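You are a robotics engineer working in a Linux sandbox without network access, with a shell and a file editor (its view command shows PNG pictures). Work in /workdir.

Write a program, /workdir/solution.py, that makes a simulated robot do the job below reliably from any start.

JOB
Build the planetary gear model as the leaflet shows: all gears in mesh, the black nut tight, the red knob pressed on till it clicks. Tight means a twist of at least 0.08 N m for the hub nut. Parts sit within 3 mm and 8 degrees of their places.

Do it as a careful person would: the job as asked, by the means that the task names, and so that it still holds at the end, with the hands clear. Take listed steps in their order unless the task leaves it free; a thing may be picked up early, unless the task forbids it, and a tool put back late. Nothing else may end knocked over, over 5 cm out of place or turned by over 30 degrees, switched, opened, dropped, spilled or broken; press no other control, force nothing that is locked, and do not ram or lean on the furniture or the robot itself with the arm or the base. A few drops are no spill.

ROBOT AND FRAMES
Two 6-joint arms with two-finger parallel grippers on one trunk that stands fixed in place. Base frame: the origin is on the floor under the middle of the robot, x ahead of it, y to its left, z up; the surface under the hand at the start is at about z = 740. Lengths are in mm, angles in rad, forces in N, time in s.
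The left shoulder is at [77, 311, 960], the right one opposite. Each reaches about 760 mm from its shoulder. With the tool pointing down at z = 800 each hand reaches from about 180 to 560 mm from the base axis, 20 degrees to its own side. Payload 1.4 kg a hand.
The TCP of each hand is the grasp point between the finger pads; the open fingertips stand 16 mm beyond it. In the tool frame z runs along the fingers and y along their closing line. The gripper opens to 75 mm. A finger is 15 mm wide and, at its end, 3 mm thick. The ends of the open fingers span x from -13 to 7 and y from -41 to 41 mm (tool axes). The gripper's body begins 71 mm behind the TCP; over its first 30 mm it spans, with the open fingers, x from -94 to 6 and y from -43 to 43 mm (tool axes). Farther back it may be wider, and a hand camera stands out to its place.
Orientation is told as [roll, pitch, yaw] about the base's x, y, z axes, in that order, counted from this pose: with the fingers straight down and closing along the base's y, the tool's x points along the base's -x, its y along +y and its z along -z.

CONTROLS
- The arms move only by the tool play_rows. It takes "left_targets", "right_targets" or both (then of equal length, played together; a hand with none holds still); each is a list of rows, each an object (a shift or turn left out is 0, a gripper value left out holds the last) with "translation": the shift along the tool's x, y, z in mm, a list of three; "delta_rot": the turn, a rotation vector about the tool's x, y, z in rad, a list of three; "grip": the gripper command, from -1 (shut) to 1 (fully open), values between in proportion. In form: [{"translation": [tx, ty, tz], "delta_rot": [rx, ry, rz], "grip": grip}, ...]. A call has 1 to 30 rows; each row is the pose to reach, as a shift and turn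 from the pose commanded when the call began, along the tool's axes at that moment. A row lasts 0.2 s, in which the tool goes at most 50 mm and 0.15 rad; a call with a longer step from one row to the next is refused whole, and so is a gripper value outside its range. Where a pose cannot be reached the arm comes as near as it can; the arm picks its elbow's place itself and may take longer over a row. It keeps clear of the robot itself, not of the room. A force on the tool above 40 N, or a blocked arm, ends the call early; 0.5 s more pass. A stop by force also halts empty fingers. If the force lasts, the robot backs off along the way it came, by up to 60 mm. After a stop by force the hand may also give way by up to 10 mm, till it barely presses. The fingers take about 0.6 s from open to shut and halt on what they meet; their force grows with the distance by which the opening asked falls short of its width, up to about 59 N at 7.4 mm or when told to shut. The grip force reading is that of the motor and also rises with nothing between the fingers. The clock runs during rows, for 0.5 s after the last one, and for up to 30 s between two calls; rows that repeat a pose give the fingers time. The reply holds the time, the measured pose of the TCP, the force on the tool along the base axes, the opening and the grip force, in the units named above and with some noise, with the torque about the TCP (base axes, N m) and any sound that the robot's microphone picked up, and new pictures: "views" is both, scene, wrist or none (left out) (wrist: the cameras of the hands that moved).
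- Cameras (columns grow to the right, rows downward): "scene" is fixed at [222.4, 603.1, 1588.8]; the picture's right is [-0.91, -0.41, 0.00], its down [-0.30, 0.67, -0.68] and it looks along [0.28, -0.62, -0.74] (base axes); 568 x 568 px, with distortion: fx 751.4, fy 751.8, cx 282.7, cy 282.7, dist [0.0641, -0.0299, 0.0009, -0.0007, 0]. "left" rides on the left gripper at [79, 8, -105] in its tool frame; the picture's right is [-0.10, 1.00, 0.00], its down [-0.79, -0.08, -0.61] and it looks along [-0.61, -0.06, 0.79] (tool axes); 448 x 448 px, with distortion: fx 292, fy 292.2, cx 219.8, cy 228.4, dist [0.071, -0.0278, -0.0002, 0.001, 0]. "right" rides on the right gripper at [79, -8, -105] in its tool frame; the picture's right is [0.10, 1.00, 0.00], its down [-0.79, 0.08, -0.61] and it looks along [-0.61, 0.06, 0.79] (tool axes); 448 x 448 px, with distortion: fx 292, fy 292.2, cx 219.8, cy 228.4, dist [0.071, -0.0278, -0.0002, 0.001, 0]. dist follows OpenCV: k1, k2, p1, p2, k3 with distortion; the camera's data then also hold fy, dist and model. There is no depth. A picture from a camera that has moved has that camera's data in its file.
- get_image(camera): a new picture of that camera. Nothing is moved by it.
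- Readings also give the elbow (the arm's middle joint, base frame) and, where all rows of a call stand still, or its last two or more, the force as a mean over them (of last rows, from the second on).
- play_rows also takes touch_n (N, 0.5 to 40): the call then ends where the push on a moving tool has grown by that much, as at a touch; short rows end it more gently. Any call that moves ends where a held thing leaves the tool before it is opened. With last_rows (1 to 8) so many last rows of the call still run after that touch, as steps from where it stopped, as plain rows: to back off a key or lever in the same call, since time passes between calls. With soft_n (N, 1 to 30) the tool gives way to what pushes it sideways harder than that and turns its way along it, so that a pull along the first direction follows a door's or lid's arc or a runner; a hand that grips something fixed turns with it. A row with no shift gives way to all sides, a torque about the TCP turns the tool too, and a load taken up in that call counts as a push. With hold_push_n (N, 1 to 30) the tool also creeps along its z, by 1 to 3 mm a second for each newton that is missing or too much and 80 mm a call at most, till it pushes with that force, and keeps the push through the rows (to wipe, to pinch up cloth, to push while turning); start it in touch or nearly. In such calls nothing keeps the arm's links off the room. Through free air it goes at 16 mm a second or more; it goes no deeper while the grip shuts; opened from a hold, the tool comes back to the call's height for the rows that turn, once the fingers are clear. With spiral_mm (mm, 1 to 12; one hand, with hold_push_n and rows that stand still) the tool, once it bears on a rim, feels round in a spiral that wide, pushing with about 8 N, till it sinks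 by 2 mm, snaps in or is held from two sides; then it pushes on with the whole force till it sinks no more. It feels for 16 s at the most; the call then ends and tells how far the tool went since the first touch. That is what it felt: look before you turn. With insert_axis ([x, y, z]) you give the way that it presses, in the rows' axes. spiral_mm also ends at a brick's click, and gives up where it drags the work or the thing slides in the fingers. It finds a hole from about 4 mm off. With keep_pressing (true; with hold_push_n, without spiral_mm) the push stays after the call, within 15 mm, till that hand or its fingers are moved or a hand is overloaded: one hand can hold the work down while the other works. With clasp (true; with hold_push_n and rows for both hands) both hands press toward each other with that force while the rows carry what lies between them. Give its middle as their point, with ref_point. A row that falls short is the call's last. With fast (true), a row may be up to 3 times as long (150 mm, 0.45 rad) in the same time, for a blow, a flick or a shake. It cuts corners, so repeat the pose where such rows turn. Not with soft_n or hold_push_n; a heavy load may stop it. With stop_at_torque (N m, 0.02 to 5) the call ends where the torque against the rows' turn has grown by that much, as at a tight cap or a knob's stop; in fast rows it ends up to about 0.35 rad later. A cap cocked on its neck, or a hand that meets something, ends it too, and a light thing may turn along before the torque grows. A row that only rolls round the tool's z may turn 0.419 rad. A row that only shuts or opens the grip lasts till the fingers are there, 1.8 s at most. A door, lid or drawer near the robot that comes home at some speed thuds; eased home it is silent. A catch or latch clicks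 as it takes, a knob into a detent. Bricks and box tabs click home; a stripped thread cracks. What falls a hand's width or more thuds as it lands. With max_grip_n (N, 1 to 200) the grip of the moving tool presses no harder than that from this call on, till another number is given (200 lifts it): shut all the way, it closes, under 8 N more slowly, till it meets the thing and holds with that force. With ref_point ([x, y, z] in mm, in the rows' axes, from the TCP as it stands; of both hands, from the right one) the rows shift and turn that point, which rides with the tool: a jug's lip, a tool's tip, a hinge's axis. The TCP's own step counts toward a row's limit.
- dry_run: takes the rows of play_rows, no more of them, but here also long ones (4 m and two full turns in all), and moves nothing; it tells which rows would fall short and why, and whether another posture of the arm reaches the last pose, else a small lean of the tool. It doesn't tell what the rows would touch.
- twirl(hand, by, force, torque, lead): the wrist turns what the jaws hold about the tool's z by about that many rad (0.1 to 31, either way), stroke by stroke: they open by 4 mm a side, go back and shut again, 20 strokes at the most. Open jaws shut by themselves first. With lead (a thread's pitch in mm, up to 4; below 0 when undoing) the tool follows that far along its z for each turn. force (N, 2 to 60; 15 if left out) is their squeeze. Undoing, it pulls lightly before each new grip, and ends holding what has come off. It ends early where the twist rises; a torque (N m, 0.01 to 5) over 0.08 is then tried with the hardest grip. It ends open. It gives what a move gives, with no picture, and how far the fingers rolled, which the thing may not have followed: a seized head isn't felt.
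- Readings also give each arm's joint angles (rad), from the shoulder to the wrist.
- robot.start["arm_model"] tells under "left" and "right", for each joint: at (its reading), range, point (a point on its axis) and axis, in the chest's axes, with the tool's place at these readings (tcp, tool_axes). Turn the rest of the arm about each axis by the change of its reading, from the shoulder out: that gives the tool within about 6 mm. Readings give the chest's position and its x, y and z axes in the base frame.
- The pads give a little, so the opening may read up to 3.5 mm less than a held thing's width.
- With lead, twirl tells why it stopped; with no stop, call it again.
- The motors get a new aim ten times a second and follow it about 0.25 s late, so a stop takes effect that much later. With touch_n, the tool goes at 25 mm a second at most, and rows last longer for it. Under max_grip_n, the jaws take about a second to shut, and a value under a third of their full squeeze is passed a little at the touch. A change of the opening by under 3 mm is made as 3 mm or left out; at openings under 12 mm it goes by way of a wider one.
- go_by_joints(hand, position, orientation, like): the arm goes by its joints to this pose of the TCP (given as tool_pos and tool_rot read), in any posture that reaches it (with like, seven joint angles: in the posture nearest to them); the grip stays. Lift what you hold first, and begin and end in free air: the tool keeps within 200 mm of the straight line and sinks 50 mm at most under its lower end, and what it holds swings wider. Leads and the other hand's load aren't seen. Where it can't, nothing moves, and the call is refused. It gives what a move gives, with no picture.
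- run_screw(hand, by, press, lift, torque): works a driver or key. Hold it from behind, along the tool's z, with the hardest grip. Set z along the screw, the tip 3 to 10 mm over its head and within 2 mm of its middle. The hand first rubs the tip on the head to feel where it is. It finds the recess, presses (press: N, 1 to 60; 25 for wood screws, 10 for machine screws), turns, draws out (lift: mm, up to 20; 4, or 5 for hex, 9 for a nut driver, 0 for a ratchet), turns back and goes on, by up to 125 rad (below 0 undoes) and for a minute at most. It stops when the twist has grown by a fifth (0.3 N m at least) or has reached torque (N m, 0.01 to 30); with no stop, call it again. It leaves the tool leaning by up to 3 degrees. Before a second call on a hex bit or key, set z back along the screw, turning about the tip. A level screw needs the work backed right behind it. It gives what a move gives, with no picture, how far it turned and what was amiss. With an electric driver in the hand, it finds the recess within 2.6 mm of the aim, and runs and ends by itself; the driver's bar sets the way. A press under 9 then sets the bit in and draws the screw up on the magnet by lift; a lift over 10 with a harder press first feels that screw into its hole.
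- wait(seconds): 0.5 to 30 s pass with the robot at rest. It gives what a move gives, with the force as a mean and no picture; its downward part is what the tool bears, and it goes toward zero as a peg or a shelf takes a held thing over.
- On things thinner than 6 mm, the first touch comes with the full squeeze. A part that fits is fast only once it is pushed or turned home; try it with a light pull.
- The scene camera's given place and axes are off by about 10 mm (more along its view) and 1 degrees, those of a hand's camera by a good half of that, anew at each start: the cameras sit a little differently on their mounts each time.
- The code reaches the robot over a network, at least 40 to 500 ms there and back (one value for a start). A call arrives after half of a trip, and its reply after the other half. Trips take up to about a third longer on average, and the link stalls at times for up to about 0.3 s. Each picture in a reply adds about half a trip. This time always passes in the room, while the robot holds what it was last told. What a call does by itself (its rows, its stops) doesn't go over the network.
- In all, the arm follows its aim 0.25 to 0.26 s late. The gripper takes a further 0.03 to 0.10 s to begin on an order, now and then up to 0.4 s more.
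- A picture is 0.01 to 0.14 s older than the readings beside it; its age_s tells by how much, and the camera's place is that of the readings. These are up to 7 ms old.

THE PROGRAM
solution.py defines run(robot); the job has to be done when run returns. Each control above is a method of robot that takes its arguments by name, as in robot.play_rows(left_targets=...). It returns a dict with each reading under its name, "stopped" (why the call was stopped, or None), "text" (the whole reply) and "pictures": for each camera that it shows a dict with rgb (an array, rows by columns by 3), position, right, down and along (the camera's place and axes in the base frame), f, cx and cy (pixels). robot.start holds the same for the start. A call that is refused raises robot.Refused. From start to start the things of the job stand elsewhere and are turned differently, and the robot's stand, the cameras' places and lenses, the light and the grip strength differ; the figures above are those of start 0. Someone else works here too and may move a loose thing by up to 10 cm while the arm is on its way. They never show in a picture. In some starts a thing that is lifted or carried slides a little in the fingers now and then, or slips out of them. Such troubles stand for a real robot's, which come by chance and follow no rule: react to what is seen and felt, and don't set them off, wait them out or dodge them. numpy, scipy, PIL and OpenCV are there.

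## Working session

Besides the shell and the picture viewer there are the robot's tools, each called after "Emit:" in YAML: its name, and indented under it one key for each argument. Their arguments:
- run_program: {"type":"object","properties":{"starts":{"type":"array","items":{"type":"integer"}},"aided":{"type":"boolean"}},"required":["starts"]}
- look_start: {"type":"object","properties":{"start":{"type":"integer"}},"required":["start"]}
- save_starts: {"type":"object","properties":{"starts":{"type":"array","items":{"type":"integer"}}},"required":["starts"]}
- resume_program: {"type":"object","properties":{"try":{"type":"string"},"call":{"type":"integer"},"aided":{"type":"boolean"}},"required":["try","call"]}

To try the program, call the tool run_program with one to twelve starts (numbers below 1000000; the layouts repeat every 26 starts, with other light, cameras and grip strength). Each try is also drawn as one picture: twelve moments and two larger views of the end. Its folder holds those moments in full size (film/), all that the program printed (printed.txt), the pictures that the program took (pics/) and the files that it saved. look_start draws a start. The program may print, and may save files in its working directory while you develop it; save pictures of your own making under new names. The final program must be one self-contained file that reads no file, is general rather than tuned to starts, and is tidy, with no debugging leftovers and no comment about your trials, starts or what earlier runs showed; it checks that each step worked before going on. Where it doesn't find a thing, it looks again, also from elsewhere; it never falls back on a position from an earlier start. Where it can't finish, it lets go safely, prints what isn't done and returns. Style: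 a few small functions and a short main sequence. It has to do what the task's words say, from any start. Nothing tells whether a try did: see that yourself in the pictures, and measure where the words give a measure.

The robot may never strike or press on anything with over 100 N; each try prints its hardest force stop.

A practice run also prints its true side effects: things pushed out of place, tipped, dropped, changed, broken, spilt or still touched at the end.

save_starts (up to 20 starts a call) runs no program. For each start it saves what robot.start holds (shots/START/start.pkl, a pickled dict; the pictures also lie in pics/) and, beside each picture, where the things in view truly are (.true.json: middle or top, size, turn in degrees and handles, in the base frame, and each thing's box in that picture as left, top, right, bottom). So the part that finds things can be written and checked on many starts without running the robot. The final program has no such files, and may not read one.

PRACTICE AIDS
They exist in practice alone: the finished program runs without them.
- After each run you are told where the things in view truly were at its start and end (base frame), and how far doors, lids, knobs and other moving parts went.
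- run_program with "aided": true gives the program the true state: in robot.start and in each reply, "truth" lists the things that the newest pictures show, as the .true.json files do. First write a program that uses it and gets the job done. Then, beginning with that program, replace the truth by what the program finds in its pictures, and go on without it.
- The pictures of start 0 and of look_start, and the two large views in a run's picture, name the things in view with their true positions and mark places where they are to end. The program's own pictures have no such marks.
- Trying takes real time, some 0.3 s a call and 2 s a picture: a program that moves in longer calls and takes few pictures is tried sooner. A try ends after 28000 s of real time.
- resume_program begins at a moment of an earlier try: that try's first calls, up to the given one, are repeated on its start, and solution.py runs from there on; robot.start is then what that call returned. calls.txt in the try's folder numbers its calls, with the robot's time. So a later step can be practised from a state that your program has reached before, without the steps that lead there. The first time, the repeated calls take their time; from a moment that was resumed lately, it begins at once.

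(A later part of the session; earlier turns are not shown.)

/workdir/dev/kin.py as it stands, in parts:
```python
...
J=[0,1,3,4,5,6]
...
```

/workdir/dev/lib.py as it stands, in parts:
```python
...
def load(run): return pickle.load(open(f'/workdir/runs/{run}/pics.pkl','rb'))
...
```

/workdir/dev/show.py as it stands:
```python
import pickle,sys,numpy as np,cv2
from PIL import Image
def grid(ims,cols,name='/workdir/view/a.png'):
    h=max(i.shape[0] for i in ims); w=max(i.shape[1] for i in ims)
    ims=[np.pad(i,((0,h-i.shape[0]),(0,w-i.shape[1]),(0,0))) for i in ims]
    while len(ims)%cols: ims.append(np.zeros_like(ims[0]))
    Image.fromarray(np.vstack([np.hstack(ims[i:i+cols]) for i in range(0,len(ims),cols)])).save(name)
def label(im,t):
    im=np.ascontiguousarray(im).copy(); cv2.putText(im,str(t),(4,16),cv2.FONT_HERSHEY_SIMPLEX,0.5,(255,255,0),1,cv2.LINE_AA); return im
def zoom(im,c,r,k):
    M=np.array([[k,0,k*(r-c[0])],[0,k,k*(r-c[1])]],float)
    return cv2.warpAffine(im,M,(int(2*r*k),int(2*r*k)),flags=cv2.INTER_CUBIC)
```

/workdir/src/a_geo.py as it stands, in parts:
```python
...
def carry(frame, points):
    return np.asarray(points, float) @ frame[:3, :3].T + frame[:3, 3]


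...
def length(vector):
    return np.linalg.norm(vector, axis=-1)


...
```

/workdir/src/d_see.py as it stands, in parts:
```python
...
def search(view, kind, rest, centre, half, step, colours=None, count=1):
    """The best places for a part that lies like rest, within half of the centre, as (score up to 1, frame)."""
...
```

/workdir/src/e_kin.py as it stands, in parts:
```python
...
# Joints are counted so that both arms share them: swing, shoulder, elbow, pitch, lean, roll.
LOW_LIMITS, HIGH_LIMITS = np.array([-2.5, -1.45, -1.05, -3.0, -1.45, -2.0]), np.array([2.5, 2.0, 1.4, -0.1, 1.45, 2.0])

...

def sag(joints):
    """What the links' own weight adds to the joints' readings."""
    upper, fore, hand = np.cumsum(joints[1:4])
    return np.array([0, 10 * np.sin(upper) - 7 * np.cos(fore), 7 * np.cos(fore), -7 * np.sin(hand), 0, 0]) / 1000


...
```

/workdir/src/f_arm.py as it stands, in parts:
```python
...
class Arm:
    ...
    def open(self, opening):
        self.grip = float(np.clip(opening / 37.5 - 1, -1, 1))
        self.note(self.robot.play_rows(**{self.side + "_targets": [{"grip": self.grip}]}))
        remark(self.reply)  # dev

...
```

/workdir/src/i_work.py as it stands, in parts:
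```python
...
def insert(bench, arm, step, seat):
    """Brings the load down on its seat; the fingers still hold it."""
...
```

```bash
cd /workdir; python - <<'E'
import sys,re; sys.path.insert(0,'dev')
from lib import *
D=pickle.load(open('runs/015_start4/dry.pkl','rb'))
np.set_printoptions(precision=1)
ok=[];bad=[]
for side,f,j,t in D:
    foot=np.array([60,300*(1 if side=='left' else -1),960])
    cam=carry(f,[90,0,-105]); wr=carry(f,[-44,0,-240])
    row=(side[0],f[:3,3].round(),cam.round(),'camr %d'%length((cam-foot)[:2]),'wr %d'%length((wr-foot)[:2]),j.round(2))
    (ok if 'every row' in t else bad).append((row,t))
print(len(ok),len(bad))
for r,t in bad[:60]: print(*r,re.sub(r'.*?row 1: ','',t)[:60].replace('\n',' '))
print()
for r,t in sorted(ok,key=lambda x:int(x[0][3][5:]))[:14]: print(*r)
E
```

```text
446 74
r [184.  49. 750.] [294. -19. 799.] camr 365 wr 362 [ 1.1  0.7  0.4 -1.1  0.5  1.4] the arm would meet the robot's body; short by 77.0 mm and 0.
r [153.  96. 833.] [241.   1. 882.] camr 351 wr 369 [ 1.2  0.5  0.2 -1.   0.4  1. ] the arm would meet the robot's body; short by 87.0 mm and 0.
r [203.  86. 753.] [280.  39. 858.] camr 404 wr 421 [ 1.3  0.8  0.  -0.8 -0.   1.3] the arm would meet the robot's body; short by 101.0 mm and 0
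r [206. -61. 792.] [ 257. -136.  897.] camr 256 wr 300 [ 1.2  0.4  0.6 -1.  -0.   1. ] the arm would meet the robot's body; short by 39.0 mm and 0.
r [ 160. -108.  775.] [ 175. -196.  880.] camr 154 wr 253 [ 1.2  0.3  0.8 -1.1 -0.   0.5] the arm would meet the robot's body; short by 76.0 mm and 0.
r [215.   2. 803.] [273. -95. 882.] camr 296 wr 331 [ 1.1  0.4  0.5 -1.   0.2  1. ] the arm would meet the robot's body; short by 23.0 mm and 0.
r [ 209. -207.  820.] [ 154. -108.  900.] camr 213 wr 177 [ 0.6 -0.2  1.1 -0.9 -0.2 -1.6] the arm would meet the robot's body; short by 10.0 mm and 0.
r [ 170. -166.  827.] [ 122. -192.  954.] camr 124 wr 281 [ 0.8  0.3  0.7 -0.7  0.1 -0.2] the arm would meet the robot's body; short by 27.0 mm and 0.
r [240. -43. 784.] [126.  18. 833.] camr 325 wr 314 [ 1.1  0.4  0.6 -1.  -0.5 -1.6] the arm would meet the robot's body; short by 24.0 mm and 0.
r [151.  -0. 843.] [196. -31. 970.] camr 301 wr 363 [ 1.5  0.5  0.3 -0.6 -0.2  1. ] the arm would meet the robot's body; short by 76.0 mm and 0.
r [282.   1. 797.] [162.  50. 846.] camr 364 wr 363 [ 1.   0.5  0.3 -0.9 -0.5 -1.4] the arm would meet the robot's body; short by 12.0 mm and 0.
r [166. -89. 841.] [ 154. -202.  921.] camr 135 wr 219 [ 1.1 -0.   0.9 -1.1  0.1  0.3] the arm would meet the robot's body; short by 46.0 mm and 0.
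r [167. -51. 823.] [  42. -108.  832.] camr 192 wr 191 [ 1.4 -0.   1.1 -1.6 -0.7 -0.8] the arm would meet the robot's body; short by 47.0 mm and 0.
r [152. -54. 819.] [ 160. -183.  868.] camr 154 wr 195 [ 1.1 -0.1  1.  -1.4  0.2  0.4] the arm would meet the robot's body; short by 68.0 mm and 0.
r [ 190. -186.  855.] [ 196. -315.  904.] camr 136 wr 138 [ 0.5 -0.5  1.1 -0.9  0.4  1.1] the arm would meet the robot's body; short by 20.0 mm and 0.
r [234. -45. 774.] [121.  34. 782.] camr 339 wr 341 [ 1.2  0.6  0.5 -0.8 -0.8 -2. ] the arm would meet the robot's body; short by 59.0 mm and 0.
r [ 173. -158.  795.] [ 238. -279.  803.] camr 179 wr 180 [ 0.4  0.1  1.2 -1.1  0.8  1.7] the arm would meet the robot's body; short by 49.0 mm and 0.
r [215. -13. 799.] [ 267. -114.  879.] camr 278 wr 316 [ 1.1  0.4  0.5 -1.1  0.2  0.9] the arm would meet the robot's body; short by 21.0 mm and 0.
r [ 234. -110.  840.] [103. -67. 848.] camr 236 wr 237 [ 1.2  0.1  0.9 -1.  -0.8 -1.5] the arm would meet the robot's body; short by 8.0 mm and 0.0
r [ 220. -168.  773.] [117. -75. 782.] camr 231 wr 233 [ 1.1  0.3  0.9 -1.  -0.8 -2. ] the arm would meet the robot's body; short by 59.0 mm and 0.
r [195.  27. 839.] [298. -52. 888.] camr 343 wr 341 [ 1.1  0.4  0.4 -0.8  0.5  1.4] the arm would meet the robot's body; short by 18.0 mm and 0.
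r [243. -63. 781.] [ 121. -127.  790.] camr 183 wr 180 [ 1.1  0.2  1.2 -2.1 -0.4 -0.5] the arm would meet the robot's body; short by 49.0 mm and 0.
r [ 202. -197.  794.] [ 226. -308.  873.] camr 165 wr 169 [ 0.6 -0.1  1.1 -1.2  0.2  1.1] the arm would meet the robot's body; short by 31.0 mm and 0.
r [ 171. -154.  873.] [  94. -201.  978.] camr 104 wr 225 [ 0.8 -0.1  0.8 -0.7 -0.  -0.3] the arm would meet the robot's body; short by 20.0 mm and 0.
r [172.  16. 816.] [294. -29. 865.] camr 358 wr 342 [ 1.1  0.4  0.4 -0.8  0.5  1.7] the arm would meet the robot's body; short by 52.0 mm and 0.
r [ 264. -388.  762.] [ 313. -313.  867.] camr 253 wr 218 [-0.6  0.2  1.  -1.2 -0.  -1.5] the arm would meet the robot's body; short by 5.0 mm and 0.0
r [236.  26. 774.] [279.  -8. 901.] camr 364 wr 406 [ 1.3  0.8  0.1 -0.8 -0.3  1.1] the arm would meet the robot's body; short by 59.0 mm and 0.
r [ 203. -129.  789.] [ 279. -234.  838.] camr 228 wr 216 [ 0.7  0.1  1.  -1.1  0.5  1.5] the arm would meet the robot's body; short by 26.0 mm and 0.
r [ 215. -191.  760.] [ 253. -314.  809.] camr 193 wr 181 [ 0.4  0.1  1.2 -1.4  0.5  1.5] the arm would meet the robot's body; short by 23.0 mm and 0.
r [ 172. -102.  844.] [ 283. -169.  893.] camr 258 wr 238 [ 0.9  0.   0.8 -0.7  0.5  1.7] the arm would meet the robot's body; short by 36.0 mm and 0.
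r [ 222. -300.  855.] [ 135. -274.  960.] camr 79 wr 204 [-0.1 -0.1  0.9 -0.8 -0.  -0.2] the arm would meet the robot's body; short by 8.0 mm and 0.0
r [ 206. -135.  839.] [ 237. -220.  944.] camr 194 wr 244 [ 1.   0.1  0.8 -0.8 -0.   0.9] the arm would meet the robot's body; short by 11.0 mm and 0.
r [ 215. -354.  790.] [ 246. -270.  895.] camr 188 wr 169 [-0.6 -0.1  1.2 -1.1 -0.  -1.3] the arm would meet the robot's body; short by 34.0 mm and 0.
r [ 239. -340.  817.] [ 192. -211.  826.] camr 158 wr 159 [ 0.3 -0.2  1.2 -1.1 -0.8 -1.5] the arm would meet the robot's body; short by 43.0 mm and 0.
r [191. -99. 851.] [122. -41. 956.] camr 265 wr 238 [ 0.8  0.   0.8 -0.8 -0.  -1.5] the arm would meet the robot's body; short by 5.0 mm and 0.0
r [190. -97. 870.] [ 263. -149.  975.] camr 253 wr 247 [ 1.2  0.   0.7 -0.7 -0.   1.3] the arm would meet the robot's body; short by 7.0 mm and 0.0
l [159.  98. 823.] [134. 146. 950.] camr 170 wr 338 [-1.1  0.5  0.4 -0.6 -0.   0. ] the arm would meet the robot's body; short by 48.0 mm and 0.
l [207. 338. 824.] [ 77. 338. 873.] camr 41 wr 79 [ 0.3 -0.7  1.4 -1.1 -0.2 -0.3] the arm would meet the robot's body; short by 99.0 mm and 0.
l [257. 348. 753.] [182. 242. 802.] camr 134 wr 153 [ 0.1  0.1  1.3 -1.8  0.4  0.8] the arm would meet the robot's body; short by 72.0 mm and 0.
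l [176.  11. 768.] [106. 119. 817.] camr 186 wr 237 [-1.2  0.3  0.9 -1.7  0.1  0.2] the arm would meet the robot's body; short by 72.0 mm and 0.
l [226.  42. 786.] [134. -50. 835.] camr 357 wr 331 [-1.1  0.5  0.5 -0.8  0.5  2. ] the arm would meet the robot's body; short by 25.0 mm and 0.
l [204. 361. 853.] [194. 232. 902.] camr 150 wr 138 [ 0.1 -0.5  1.1 -0.8  0.5  1.3] the arm would meet the robot's body; short by 8.0 mm and 0.0
l [215. 163. 821.] [190. 298. 830.] camr 129 wr 128 [-0.3 -0.3  1.4 -1.5 -0.7 -0.9] the arm would meet the robot's body; short by 16.0 mm and 0.
l [157. 132. 843.] [ 87.  74. 948.] camr 227 wr 191 [-0.8 -0.1  1.  -0.8 -0.   1.5] the arm would meet the robot's body; short by 34.0 mm and 0.
l [189. -60. 820.] [114.  25. 899.] camr 280 wr 366 [-1.2  0.5  0.3 -1.   0.1  0.4] the arm would meet the robot's body; short by 35.0 mm and 0.
l [151.  21. 775.] [ 41.  50. 855.] camr 250 wr 284 [-1.2  0.4  0.7 -1.2  0.2  1. ] the arm would meet the robot's body; short by 65.0 mm and 0.
l [180.  94. 836.] [266. 121. 941.] camr 273 wr 232 [-1.2  0.   0.8 -0.9 -0.  -1.6] the arm would meet the robot's body; short by 37.0 mm and 0.
l [184. 129. 781.] [114. 185. 886.] camr 127 wr 254 [-0.9  0.3  0.8 -1.1 -0.   0.2] the arm would meet the robot's body; short by 29.0 mm and 0.
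l [183. 205. 819.] [165. 293. 924.] camr 104 wr 190 [-0.8 -0.1  1.  -0.9 -0.  -0.6] the arm would meet the robot's body; short by 42.0 mm and 0.
l [216. 168. 817.] [262. 197. 944.] camr 227 wr 201 [-1.2  0.   1.  -1.   0.3 -1.4] the arm would meet the robot's body; short by 41.0 mm and 0.
l [195.  69. 849.] [225. 154. 954.] camr 220 wr 298 [-1.1  0.2  0.5 -0.8 -0.  -0.8] the arm would meet the robot's body; short by 17.0 mm and 0.
l [187.  66. 864.] [252. 128. 969.] camr 257 wr 280 [-1.2  0.1  0.6 -0.7 -0.  -1.1] the arm would meet the robot's body; short by 18.0 mm and 0.
l [154. -41. 771.] [ 48. -82. 850.] camr 381 wr 355 [-1.3  0.6  0.4 -0.9  0.2  1.7] the arm would meet the robot's body; short by 59.0 mm and 0.
l [231. 121. 784.] [102. 125. 833.] camr 179 wr 200 [-0.9  0.1  1.1 -1.5  0.4  0.8] the arm would meet the robot's body; short by 25.0 mm and 0.
l [188.  68. 799.] [134. 140. 904.] camr 176 wr 308 [-1.1  0.4  0.6 -1.  -0.   0.1] the arm would meet the robot's body; short by 31.0 mm and 0.
l [160.  79. 852.] [254. 142. 931.] camr 250 wr 240 [-1.1  0.   0.8 -0.8 -0.2 -1.4] the arm would meet the robot's body; short by 48.0 mm and 0.
l [151. 139. 774.] [ 71. 179. 879.] camr 121 wr 222 [-0.9  0.2  1.  -1.2 -0.   0.5] the arm would meet the robot's body; short by 58.0 mm and 0.
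l [314. 213. 791.] [191. 151. 800.] camr 198 wr 197 [-0.6  0.1  1.1 -1.7  0.7  0.9] the arm would meet the robot's body; short by 20.0 mm and 0.
l [182.  27. 766.] [ 73.  -3. 845.] camr 303 wr 296 [-1.1  0.4  0.7 -1.1  0.2  1.4] the arm would meet the robot's body; short by 23.0 mm and 0.
l [253.  53. 807.] [296.  88. 934.] camr 317 wr 335 [-1.2  0.5  0.5 -0.9  0.3 -1.2] the arm would meet the robot's body; short by 27.0 mm and 0.

r [ 211. -269.  899.] [ 122. -286. 1004.] camr 63 wr 197 [ 0.2 -0.2  0.8 -0.6 -0.  -0. ]
r [ 197. -222.  787.] [ 112. -250.  892.] camr 71 wr 201 [ 0.5  0.1  1.1 -1.1 -0.  -0.1]
l [218. 281. 924.] [ 129.  270. 1029.] camr 74 wr 202 [-0.1 -0.2  0.7 -0.4 -0.   0.2]
l [217. 157. 877.] [127. 261. 886.] camr 77 wr 73 [-0.7 -0.8  1.3 -1.3 -0.1 -0.1]
r [ 275. -275.  881.] [ 137. -278.  889.] camr 80 wr 76 [ 0.2 -0.8  1.3 -1.3 -0.1 -0.1]
l [241. 230. 850.] [143. 288. 930.] camr 84 wr 177 [-0.4 -0.2  1.  -1.  -0.  -0.2]
l [238. 259. 765.] [153. 289. 870.] camr 93 wr 225 [-0.2  0.3  1.  -1.2 -0.  -0.1]
r [ 239. -340.  764.] [ 149. -332.  869.] camr 94 wr 226 [-0.2  0.3  1.  -1.2 -0.   0.1]
r [ 235. -345.  844.] [ 145. -346.  949.] camr 96 wr 223 [-0.2 -0.   0.8 -0.8 -0.   0.2]
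l [210. 172. 829.] [105. 214. 908.] camr 96 wr 181 [-0.7 -0.2  1.  -1.1  0.1  0.3]
r [ 280. -351.  882.] [ 142. -355.  890.] camr 99 wr 96 [-0.4 -0.7  1.2 -1.3  0.3  0.3]
l [271. 340. 860.] [155. 265. 869.] camr 101 wr 99 [-0.1 -0.7  1.3 -1.4  0.4  0.5]
l [259. 255. 920.] [155. 345. 929.] camr 104 wr 103 [ 0.1 -0.8  1.1 -0.9 -0.6 -0.6]
r [ 191. -152.  905.] [ 142. -228. 1010.] camr 109 wr 241 [ 0.9 -0.1  0.6 -0.6 -0.   0.1]
```

```bash
cd /workdir; python - <<'E'
import sys,re; sys.path.insert(0,'dev')
from lib import *
from scipy.optimize import minimize
D=pickle.load(open('runs/015_start4/dry.pkl','rb'))
F=np.array([d[1] for d in D]); bad=np.array(['every row' not in d[3] for d in D])
short=np.array([float(re.search(r'short by ([\d.]+)',d[3]).group(1)) if b else 0 for d,b in zip(D,bad)])
def clear(p,F=F):
    X,Z=p[:2]; S=p[2:].reshape(-1,4)
    out=[]
    for x,y,z,r in S:
        for s in(-1,1):
            P=F[:,:3,:3]@[x,s*y,z]+F[:,:3,3]
            out.append(np.hypot(np.maximum(P[:,0]-X,0),np.maximum(P[:,2]-Z,0))+np.minimum(np.maximum(P[:,0]-X,P[:,2]-Z),0)-r)
    return np.min(out,0)
def loss(p):
    c=clear(p); return (np.maximum(c[bad]+3,0).sum()+np.maximum(3-c[~bad],0).sum())+0.1*np.abs(c[bad]+short[bad]).sum()
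best=None
rng=np.random.default_rng(0)
for k in range(6):
    p=np.array([130,800, -50,60,-80,50, 80,0,-105,40, 0,0,0,20.])+rng.normal(0,15,14)
    r=minimize(loss,p,method='Powell',options=dict(maxfev=6000))
    c=clear(r.x); print('%.0f'%r.fun,r.x.round(),(c[bad]>0).sum(),(c[~bad]<0).sum(),c[bad].max())
E
```

```text
254 [ 186.  876.  -70.   -0.  -92.   39.  101.   18. -113.  -13.  -18.    1.  -24.   26.] 3 4 60.74490332477513
303 [ 148.  869.  -28.    8.  -59.   69.   82.   21. -137.   21.    4.    1.   -4.   20.] 6 3 63.41311371624131
257 [ 158.  841.  -78.   10.  -75.   58.   73.    2. -116.   37.  -10.    7.  -13.   52.] 3 5 68.15322492789116
295 [ 131.  843.  -28.    8.  -43.   90.   95.   25. -127.   34.   -0.   10.  -19.   26.] 5 5 59.75736879052177
334 [ 181.  844. -113.    1.  -13.   20.   97.    4.  -99.   10.    7.   44.   37.   -8.] 5 5 61.80671640550601
360 [ 156.  871.  -24.   11.  -35.   50.  -29.   -0. -144.   90.   51.    3.  -40.   -4.] 7 7 64.73443092904267
```

```bash
cd /workdir; python - <<'E'
s=open('src/e_kin.py').read()
s=s.replace("np.array([2.5, 2.0, 1.4, -0.1, 1.45, 2.0])","np.array([2.5, 2.0, 1.2, -0.1, 1.45, 2.0])")
s=s.replace('''def sag(joints):''','''def off_trunk(tools):
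    """How far (mm) the gripper's back, fingers and camera stay from the space that the robot keeps round its trunk."""
    x, _, z, _ = np.moveaxis(tools @ np.array([[-70, 0, -92, 1], [-18, 0, -24, 1], [90, 0, -105, 1]]).T, -2, 0)
    return (np.hypot(np.maximum(x - 186, 0), np.maximum(z - 860, 0)) - [50, 30, 10]).min(-1)


def sag(joints):''')
open('src/e_kin.py','w').write(s)
E
python - <<'E'
import sys,re; sys.path.insert(0,'dev')
from lib import *
D=pickle.load(open('runs/015_start4/dry.pkl','rb'))
F=np.array([d[1] for d in D]); bad=np.array(['every row' not in d[3] for d in D]); J=np.array([d[2] for d in D])
c=off_trunk(F); m=J[:,2]<1.16
print(np.sort(c[bad&m])[::-1][:8],((c<15)&~bad&m).sum(),(~bad&m).sum())
E
```

```text
[55.76 26.11  6.65  3.99  3.87 -0.75 -1.15 -1.27] 42 437
```

```bash
cd /workdir && ls src dev && wc -l src/* && cat dev/build.sh && cat src/a_geo.py src/b_shape.py src/c_parts.py
```

```text
dev:
ba_011_start0.pkl
ba_011_start1.pkl
ba_011_start12.pkl
ba_011_start22.pkl
ba_012_start0.pkl
ba_012_start12.pkl
ba_012_start22.pkl
base.py
build.sh
exp1.py
exp2.py
exp3.py
exp4.py
exp5.py
exp6.py
fit_base.pkl
fit_bearing.pkl
fit_crank.pkl
fit_keeper.pkl
fit_knob.pkl
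fit_nut.pkl
fit_planet.pkl
fit_ring.pkl
fit_sun.pkl
geo.py
handeye.pkl
kin.py
lib.py
m1.py
m2.py
m3.py
ma.py
mb.py
mb2.py
mc.py
meas.py
mf.py
mf2.py
mf3.py
mg.py
mh.py
models.py
mounts.pkl
mr.py
see.py
show.py
t1.py
t2.py
tb.py
tp.py

src:
a_geo.py
b_shape.py
c_parts.py
d_see.py
e_kin.py
f_arm.py
g_bench.py
h_plan.py
i_work.py
x_dev.py
z_probe.py
z_try.py
   83 src/a_geo.py
   71 src/b_shape.py
  117 src/c_parts.py
  200 src/d_see.py
   50 src/e_kin.py
  156 src/f_arm.py
  270 src/g_bench.py
  124 src/h_plan.py
  212 src/i_work.py
   40 src/x_dev.py
   14 src/z_probe.py
   15 src/z_try.py
 1352 total
#!/bin/bash
# usage: build.sh [last file]  (dev build keeps '# dev' lines)
cd /workdir/src; cat [a-x]_*.py $1 > ../solution.py; python -m py_compile ../solution.py && wc -l ../solution.py
"""Builds the planetary gear model: every part is found, gripped, lined up and checked by the hand cameras."""
from collections import namedtuple
from copy import copy
from functools import cached_property, lru_cache
from itertools import product

import cv2
import numpy as np
from scipy import ndimage
from scipy.optimize import least_squares
from scipy.spatial.transform import Rotation


# ---------------------------------------------------------------- frames (4 x 4 matrices; mm and rad)

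def turn(vector):
    return cv2.Rodrigues(np.array(vector, float))[0]


def turn_of(frame):
    return Rotation.from_matrix(frame[:3, :3]).as_rotvec()


def pose(position=(0, 0, 0), rotation=np.eye(3)):
    frame = np.eye(4)
    frame[:3, :3], frame[:3, 3] = rotation, position
    return frame


def flat(x=0.0, y=0.0, z=0.0, yaw=0.0):
    return pose([x, y, z], turn([0, 0, yaw]))


def tipped(pitch):
    return pose(rotation=turn([0, pitch, 0]))


def inv(frame):
    return pose(-frame[:3, :3].T @ frame[:3, 3], frame[:3, :3].T)


def carry(frame, points):
    return np.asarray(points, float) @ frame[:3, :3].T + frame[:3, 3]


def nudged(frame, step):
    """The frame shifted by step[:3] and turned about its own origin by step[3:], both in outer axes."""
    return pose(frame[:3, 3] + step[:3], turn(step[3:]) @ frame[:3, :3])


def gap(start, end):
    """The step that nudges start onto end."""
    return np.r_[end[:3, 3] - start[:3, 3], turn_of(end[:3, :3] @ start[:3, :3].T)]


def raised(frame, height):
    return flat(z=height) @ frame


def yaw_of(frame):
    return np.arctan2(frame[1, 0], frame[0, 0])


def tilt_of(frame):
    return np.arccos(np.clip(frame[2, 2], -1, 1))


def wrap(angle, period=2 * np.pi):
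    return (angle + period / 2) % period - period / 2


def length(vector):
    return np.linalg.norm(vector, axis=-1)


def unit(vector):
    return vector / np.maximum(length(vector), 1e-9)[..., None]


def circle(count, period=2 * np.pi):
    return np.arange(count) * period / count


# ---------------------------------------------------------------- shapes

WOOD, GREY, WHITE, BLACK, ORANGE, YELLOW, BLUE, GREEN, RED, STEEL = range(10)


class Mesh:
    """Quads and their edges, from stacks of closed loops. A solid is (loops, paint of each band)."""

    def __init__(self, *solids):
        quads, paints, ends, sides, count = [], [], [], [], 0
        for loops, paint in solids:
            bands, size = len(loops) - 1, loops.shape[1]
            ahead = np.roll(loops, -1, 1)
            index = count + np.arange(bands * size).reshape(bands, size)
            quads.append(np.stack([loops[:-1], ahead[:-1], ahead[1:], loops[1:]], 2).reshape(-1, 4, 3))
            paints.append(np.repeat(np.broadcast_to(paint, bands), size))
            for far, beside in (ahead[:-1], np.roll(index, 1, 0)), (loops[1:], np.roll(index, 1, 1)):
                ends.append(np.stack([loops[:-1], far], 2).reshape(-1, 2, 3))
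                sides.append(np.stack([index, beside], 2).reshape(-1, 2))
            count += bands * size
        self.solids = solids
        self.quads, self.paints = np.concatenate(quads), np.concatenate(paints)
        self.ends, self.sides = np.concatenate(ends), np.concatenate(sides)
        self.normals = unit(np.cross(self.quads[:, 2] - self.quads[:, 0], self.quads[:, 3] - self.quads[:, 1]))
        one, other = self.sides.T
        self.sharp = ((self.normals[one] * self.normals[other]).sum(1) < 0.8) | (self.paints[one] != self.paints[other])


def joined(placed):
    return Mesh(*[(carry(frame, loops), paint) for mesh, frame in placed for loops, paint in mesh.solids])


def lathe(profile, paint, at=(0, 0), count=36):
    """A turned solid from (radius, z) pairs: out along the bottom, up, and in along the top.
    A negative radius stands for a hexagon of that half width."""
    angles = circle(count)
    loops = []
    for radius, z in profile:
        radii = radius if radius >= 0 else -radius / np.cos(wrap(angles - np.pi / 6, np.pi / 3))
        loops.append(np.c_[at[0] + radii * np.cos(angles), at[1] + radii * np.sin(angles), np.full(count, z)])
    return np.array(loops), paint


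def stack(sections, paint, yaw=0.0):
    """A solid from (convex outline, z) sections, bottom first."""
    loops = [np.c_[outline, np.full(len(outline), z)] for outline, z in sections]
    lids = [np.tile(loop.mean(0), (len(loop), 1)) for loop in (loops[0], loops[-1])]
    return carry(flat(yaw=yaw), [lids[0], *loops, lids[1]]), paint


def slab(outline, bottom, top, paint, yaw=0.0):
    return stack([(outline, bottom), (outline, top)], paint, yaw)


def mirrored(*half):
    """A whole outline from its half at y > 0, given in order of rising x."""
    return np.r_[np.array(half) * [1, -1], np.array(half)[::-1]]


def rounded(half_x, half_y, radius):
    angles = np.linspace(0, np.pi / 2, 6)
    corner = np.c_[half_x - radius + radius * np.cos(angles), half_y - radius + radius * np.sin(angles)]
    return np.r_[corner, corner[::-1] * [-1, 1], -corner, corner[::-1] * [1, -1]]


def teeth(count, outline, height, taper, paint):
    thin = outline * [1, 0.2]
    sections = [(thin, 0), (outline, taper), (outline, height - taper), (thin, height)]
    return [stack(sections, paint, yaw) for yaw in circle(count)]


# ---------------------------------------------------------------- the hand and the parts

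TABLE, PLATE = 740.0, 15.0
PINS = [36 * np.array([np.cos(angle), np.sin(angle)]) for angle in circle(3) + np.pi / 2]
POSTS = [(-52, 0), (0, 0), (52, 0)]
TOOTH = mirrored((14.1, 2.5), (17.5, 2.2), (20.4, 0.6))
# A finger's sections in the tool's frame: z, back, front, and its inner and outer face beyond half the opening.
FINGER = [(-71, -80, 7, 2.6, 30), (-46, -55, 7, 1.8, 21.5), (-28.8, -37.6, 7, 1.25, 13.8), (-12.8, -26.6, 7, 0.75, 7.45),
          (-0.8, -19.5, 6.9, 0.4, 5.4), (7.2, -11.5, 6.9, 0.15, 4), (13.2, -4.9, 6.9, 0, 2.9), (15.7, -2, 3.5, 0, 2.4)]
PAD = np.array([-1.0, 0, 9.5])  # the middle of the round fingertip
BODY = Mesh(slab(mirrored((-94, 80), (9, 80)), -100, -46, BLACK))


def fingers(opening):
    return Mesh(*[stack([(mirrored((back, (outer - inner) / 2), (front, (outer - inner) / 2))
                          + [0, side * (opening + inner + outer) / 2], z) for z, back, front, inner, outer in FINGER], BLACK)
                  for side in (-1, 1)])


@lru_cache(64)
def hand_points(opening):
    """Points on the fingers and, with room to spare, round the gripper's body and the camera, in the tool's frame."""
    points = [(x, y, -63) for x in np.linspace(-102, 10, 11) for y in np.linspace(-50, 50, 10)]
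    points += [(x, y, z) for x, z in ((62, -84), (84, -88), (103, -101)) for y in np.linspace(-30, 30, 5)]
    for z in *range(-68, 0, 6), *range(0, 17, 2):
        back, front, inner, outer = [np.interp(z, *np.array(FINGER).T[[0, column]]) for column in range(1, 5)]
        points += [(x, side * (opening / 2 + y), z) for x in np.linspace(back, front, 7)
                   for y in (inner, (inner + outer) / 2, outer) for side in (-1, 1)]
    return np.array(points)


class Kind:
    """A sort of part: its mesh and colours; the turns (degrees) after which its outline repeats (0 if round) and
    after which it is the same; how many turns between those only its edges tell apart; and how it may lie."""

    def __init__(self, name, solids, colours, period, same, twins=1, rests=(np.eye(4),)):
        self.name, self.mesh, self.colours, self.rests = name, Mesh(*solids), colours, rests
        self.period, self.same, self.twins = np.radians(period), np.radians(same), twins
        self.points = np.unique(self.mesh.quads.reshape(-1, 3).round(), axis=0)
        self.middle = (self.points.min(0) + self.points.max(0)) / 2 * [period == 360, 0, 1]
        self.radius = length((self.points - self.middle)[:, :2]).max()


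BASE = Kind("base", [slab(rounded(74.2, 74.2, 7.5), 1.5, PLATE, GREY),
                     lathe([(0, PLATE), (3.8, PLATE), (3.8, 62.8), (2.9, 64), (0, 64)], STEEL, count=18),
                     *[lathe([(0, PLATE), (6, PLATE), (6, 15.4), (3.8, 15.4), (3.8, 39.8), (2.2, 41.5), (0, 41.5)], STEEL, at, 18)
                       for at in PINS]], [GREY, WHITE, BLACK], 90, 360, 4)
RACK = Kind("rack", [slab(rounded(75, 18, 4), 1.5, 5, GREY),
                     *[lathe([(0, 5), (6.4, 5), (6.4, 12), (2.7, 12), (2.7, 18), (0, 18)], GREY, at, 18) for at in POSTS]],
            [GREY, WHITE, BLACK], 180, 180)
BEARING = Kind("bearing", [lathe([(4.15, 0), (10.5, 0), (10.5, 7), (8.8, 7), (6, 7), (4.15, 7), (4.15, 0)],
                                 [STEEL, STEEL, STEEL, BLACK, STEEL, STEEL])], [GREY, BLACK], 0, 1)
PLANET = Kind("planet", [lathe([(10.8, 0), (14.6, 0), (14.6, 14), (8, 14), (8, 15.5), (4.4, 15.5), (4.4, 8), (10.8, 8), (10.8, 0)], ORANGE),
                         *teeth(12, TOOTH, 14, 2.6, ORANGE)], [ORANGE], 0, 30, 3)
SUN = Kind("sun", [lathe([(4.2, 0), (14.6, 0), (14.6, 15), (10, 15), (10, 27), (-7, 27), (-7, 35), (-6.1, 37), (-4.2, 37), (4.2, 0)], YELLOW),
                   *teeth(12, TOOTH, 15.2, 2.9, YELLOW)], [YELLOW], 0, 60, 6)
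RING = Kind("ring", [lathe([(56.9, 0), (64.5, 0), (64.5, 15), (56.9, 15), (56.9, 0)], BLUE, count=72),
                     *teeth(36, mirrored((51.3, 1), (57.2, 3.7)), 15, 2, BLUE)], [BLUE], 0, 10, 3)
KEEPER = Kind("keeper", [lathe([(10.55, 0), (17, 0), (17, 9), (10.55, 9), (10.55, 0)], WHITE),
                         *[lathe([(4.15, 0), (9.5, 0), (9.5, 9), (4.15, 9), (4.15, 0)], WHITE, at, 24) for at in PINS],
                         *[slab(mirrored((near, 6.5), (far, 6.5)), 0, 9, WHITE, yaw)
                           for yaw in circle(3) + np.pi / 2 for near, far in ((12, 31), (41, 63))]], [WHITE], 120, 120)
CRANK = Kind("crank", [lathe([(-7.3, 0), (13, 0), (13, 10), (-7.3, 10), (-7.3, 0)], GREEN),
                       slab(mirrored((9, 6.8), (57.2, 6.8), (60, 3.9)), 0, 10, GREEN),
                       lathe([(0, 10), (3, 10), (3, 19), (2, 20), (0, 20)], GREEN, (52, 0), 18)], [GREEN], 360, 360)
NUT = Kind("nut", [lathe([(4.25, 0), (8, 0), (8, 3.6), (13.7, 3.6), (13.7, 14.6), (4.25, 14.6), (4.25, 0)], BLACK)], [BLACK], 0, 1)
KNOB = Kind("knob", [lathe([(0, 11), (3.8, 11), (3.8, 0), (7.9, 0), (8, 12), (9.4, 15.5), (9.4, 22.5), (7.5, 26), (0, 26)], RED)],
            [RED], 0, 1, rests=(flat(-13, 0, 8) @ tipped(1.5), np.eye(4)))


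class Part:
    """A thing on the table. Once it is built in, its seat is its frame in the base's."""

    def __init__(self, kind, frame):
        self.kind, self.frame, self.seat, self.lost = kind, frame, None, False

    @property
    def centre(self):
        return carry(self.frame, self.kind.middle)

    @property
    def placed(self):
        return self.kind.mesh, self.frame


def spun(kind, frame, yaw):
    """The frame of a part turned about the vertical through its middle."""
    middle = pose(carry(frame, kind.middle))
    return middle @ flat(yaw=yaw) @ inv(middle) @ frame


def turned_like(kind, frame, old):
    """Of the frames in which the part is just the same, the one that is turned most like the old one."""
    if tilt_of(frame) > 1:
        return frame
    yaw = yaw_of(inv(frame) @ old)
    return frame @ flat(yaw=yaw - wrap(yaw, kind.same))


class Relief:
    """The height of the parts over the table on a grid of 1 mm, widened by a margin."""

    CORNER, SHAPE = np.array([50, -700]), (900, 1400)

    def __init__(self, parts, margin):
        quads = np.concatenate([np.zeros((0, 4, 3))] + [carry(part.frame, part.kind.mesh.quads[part.kind.mesh.normals @ part.frame[2, :3] > 0.05])
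                                                        for part in parts])
        heights = np.full(self.SHAPE, TABLE, np.float32)
        for quad in quads[quads[:, :, 2].max(1).argsort()]:
            cv2.fillConvexPoly(heights, (quad[:, :2] - self.CORNER)[:, ::-1].round().astype(np.int32), quad[:, 2].max())
        self.heights = cv2.dilate(heights, cv2.getStructuringElement(cv2.MORPH_ELLIPSE if margin < 9 else cv2.MORPH_RECT, (2 * margin + 1,) * 2))

    def headroom(self, points):
        cells = np.clip((points[:, :2] - self.CORNER).round().astype(int), 0, np.subtract(self.SHAPE, 1))
        return (points[:, 2] - self.heights[tuple(cells.T)]).min()
```

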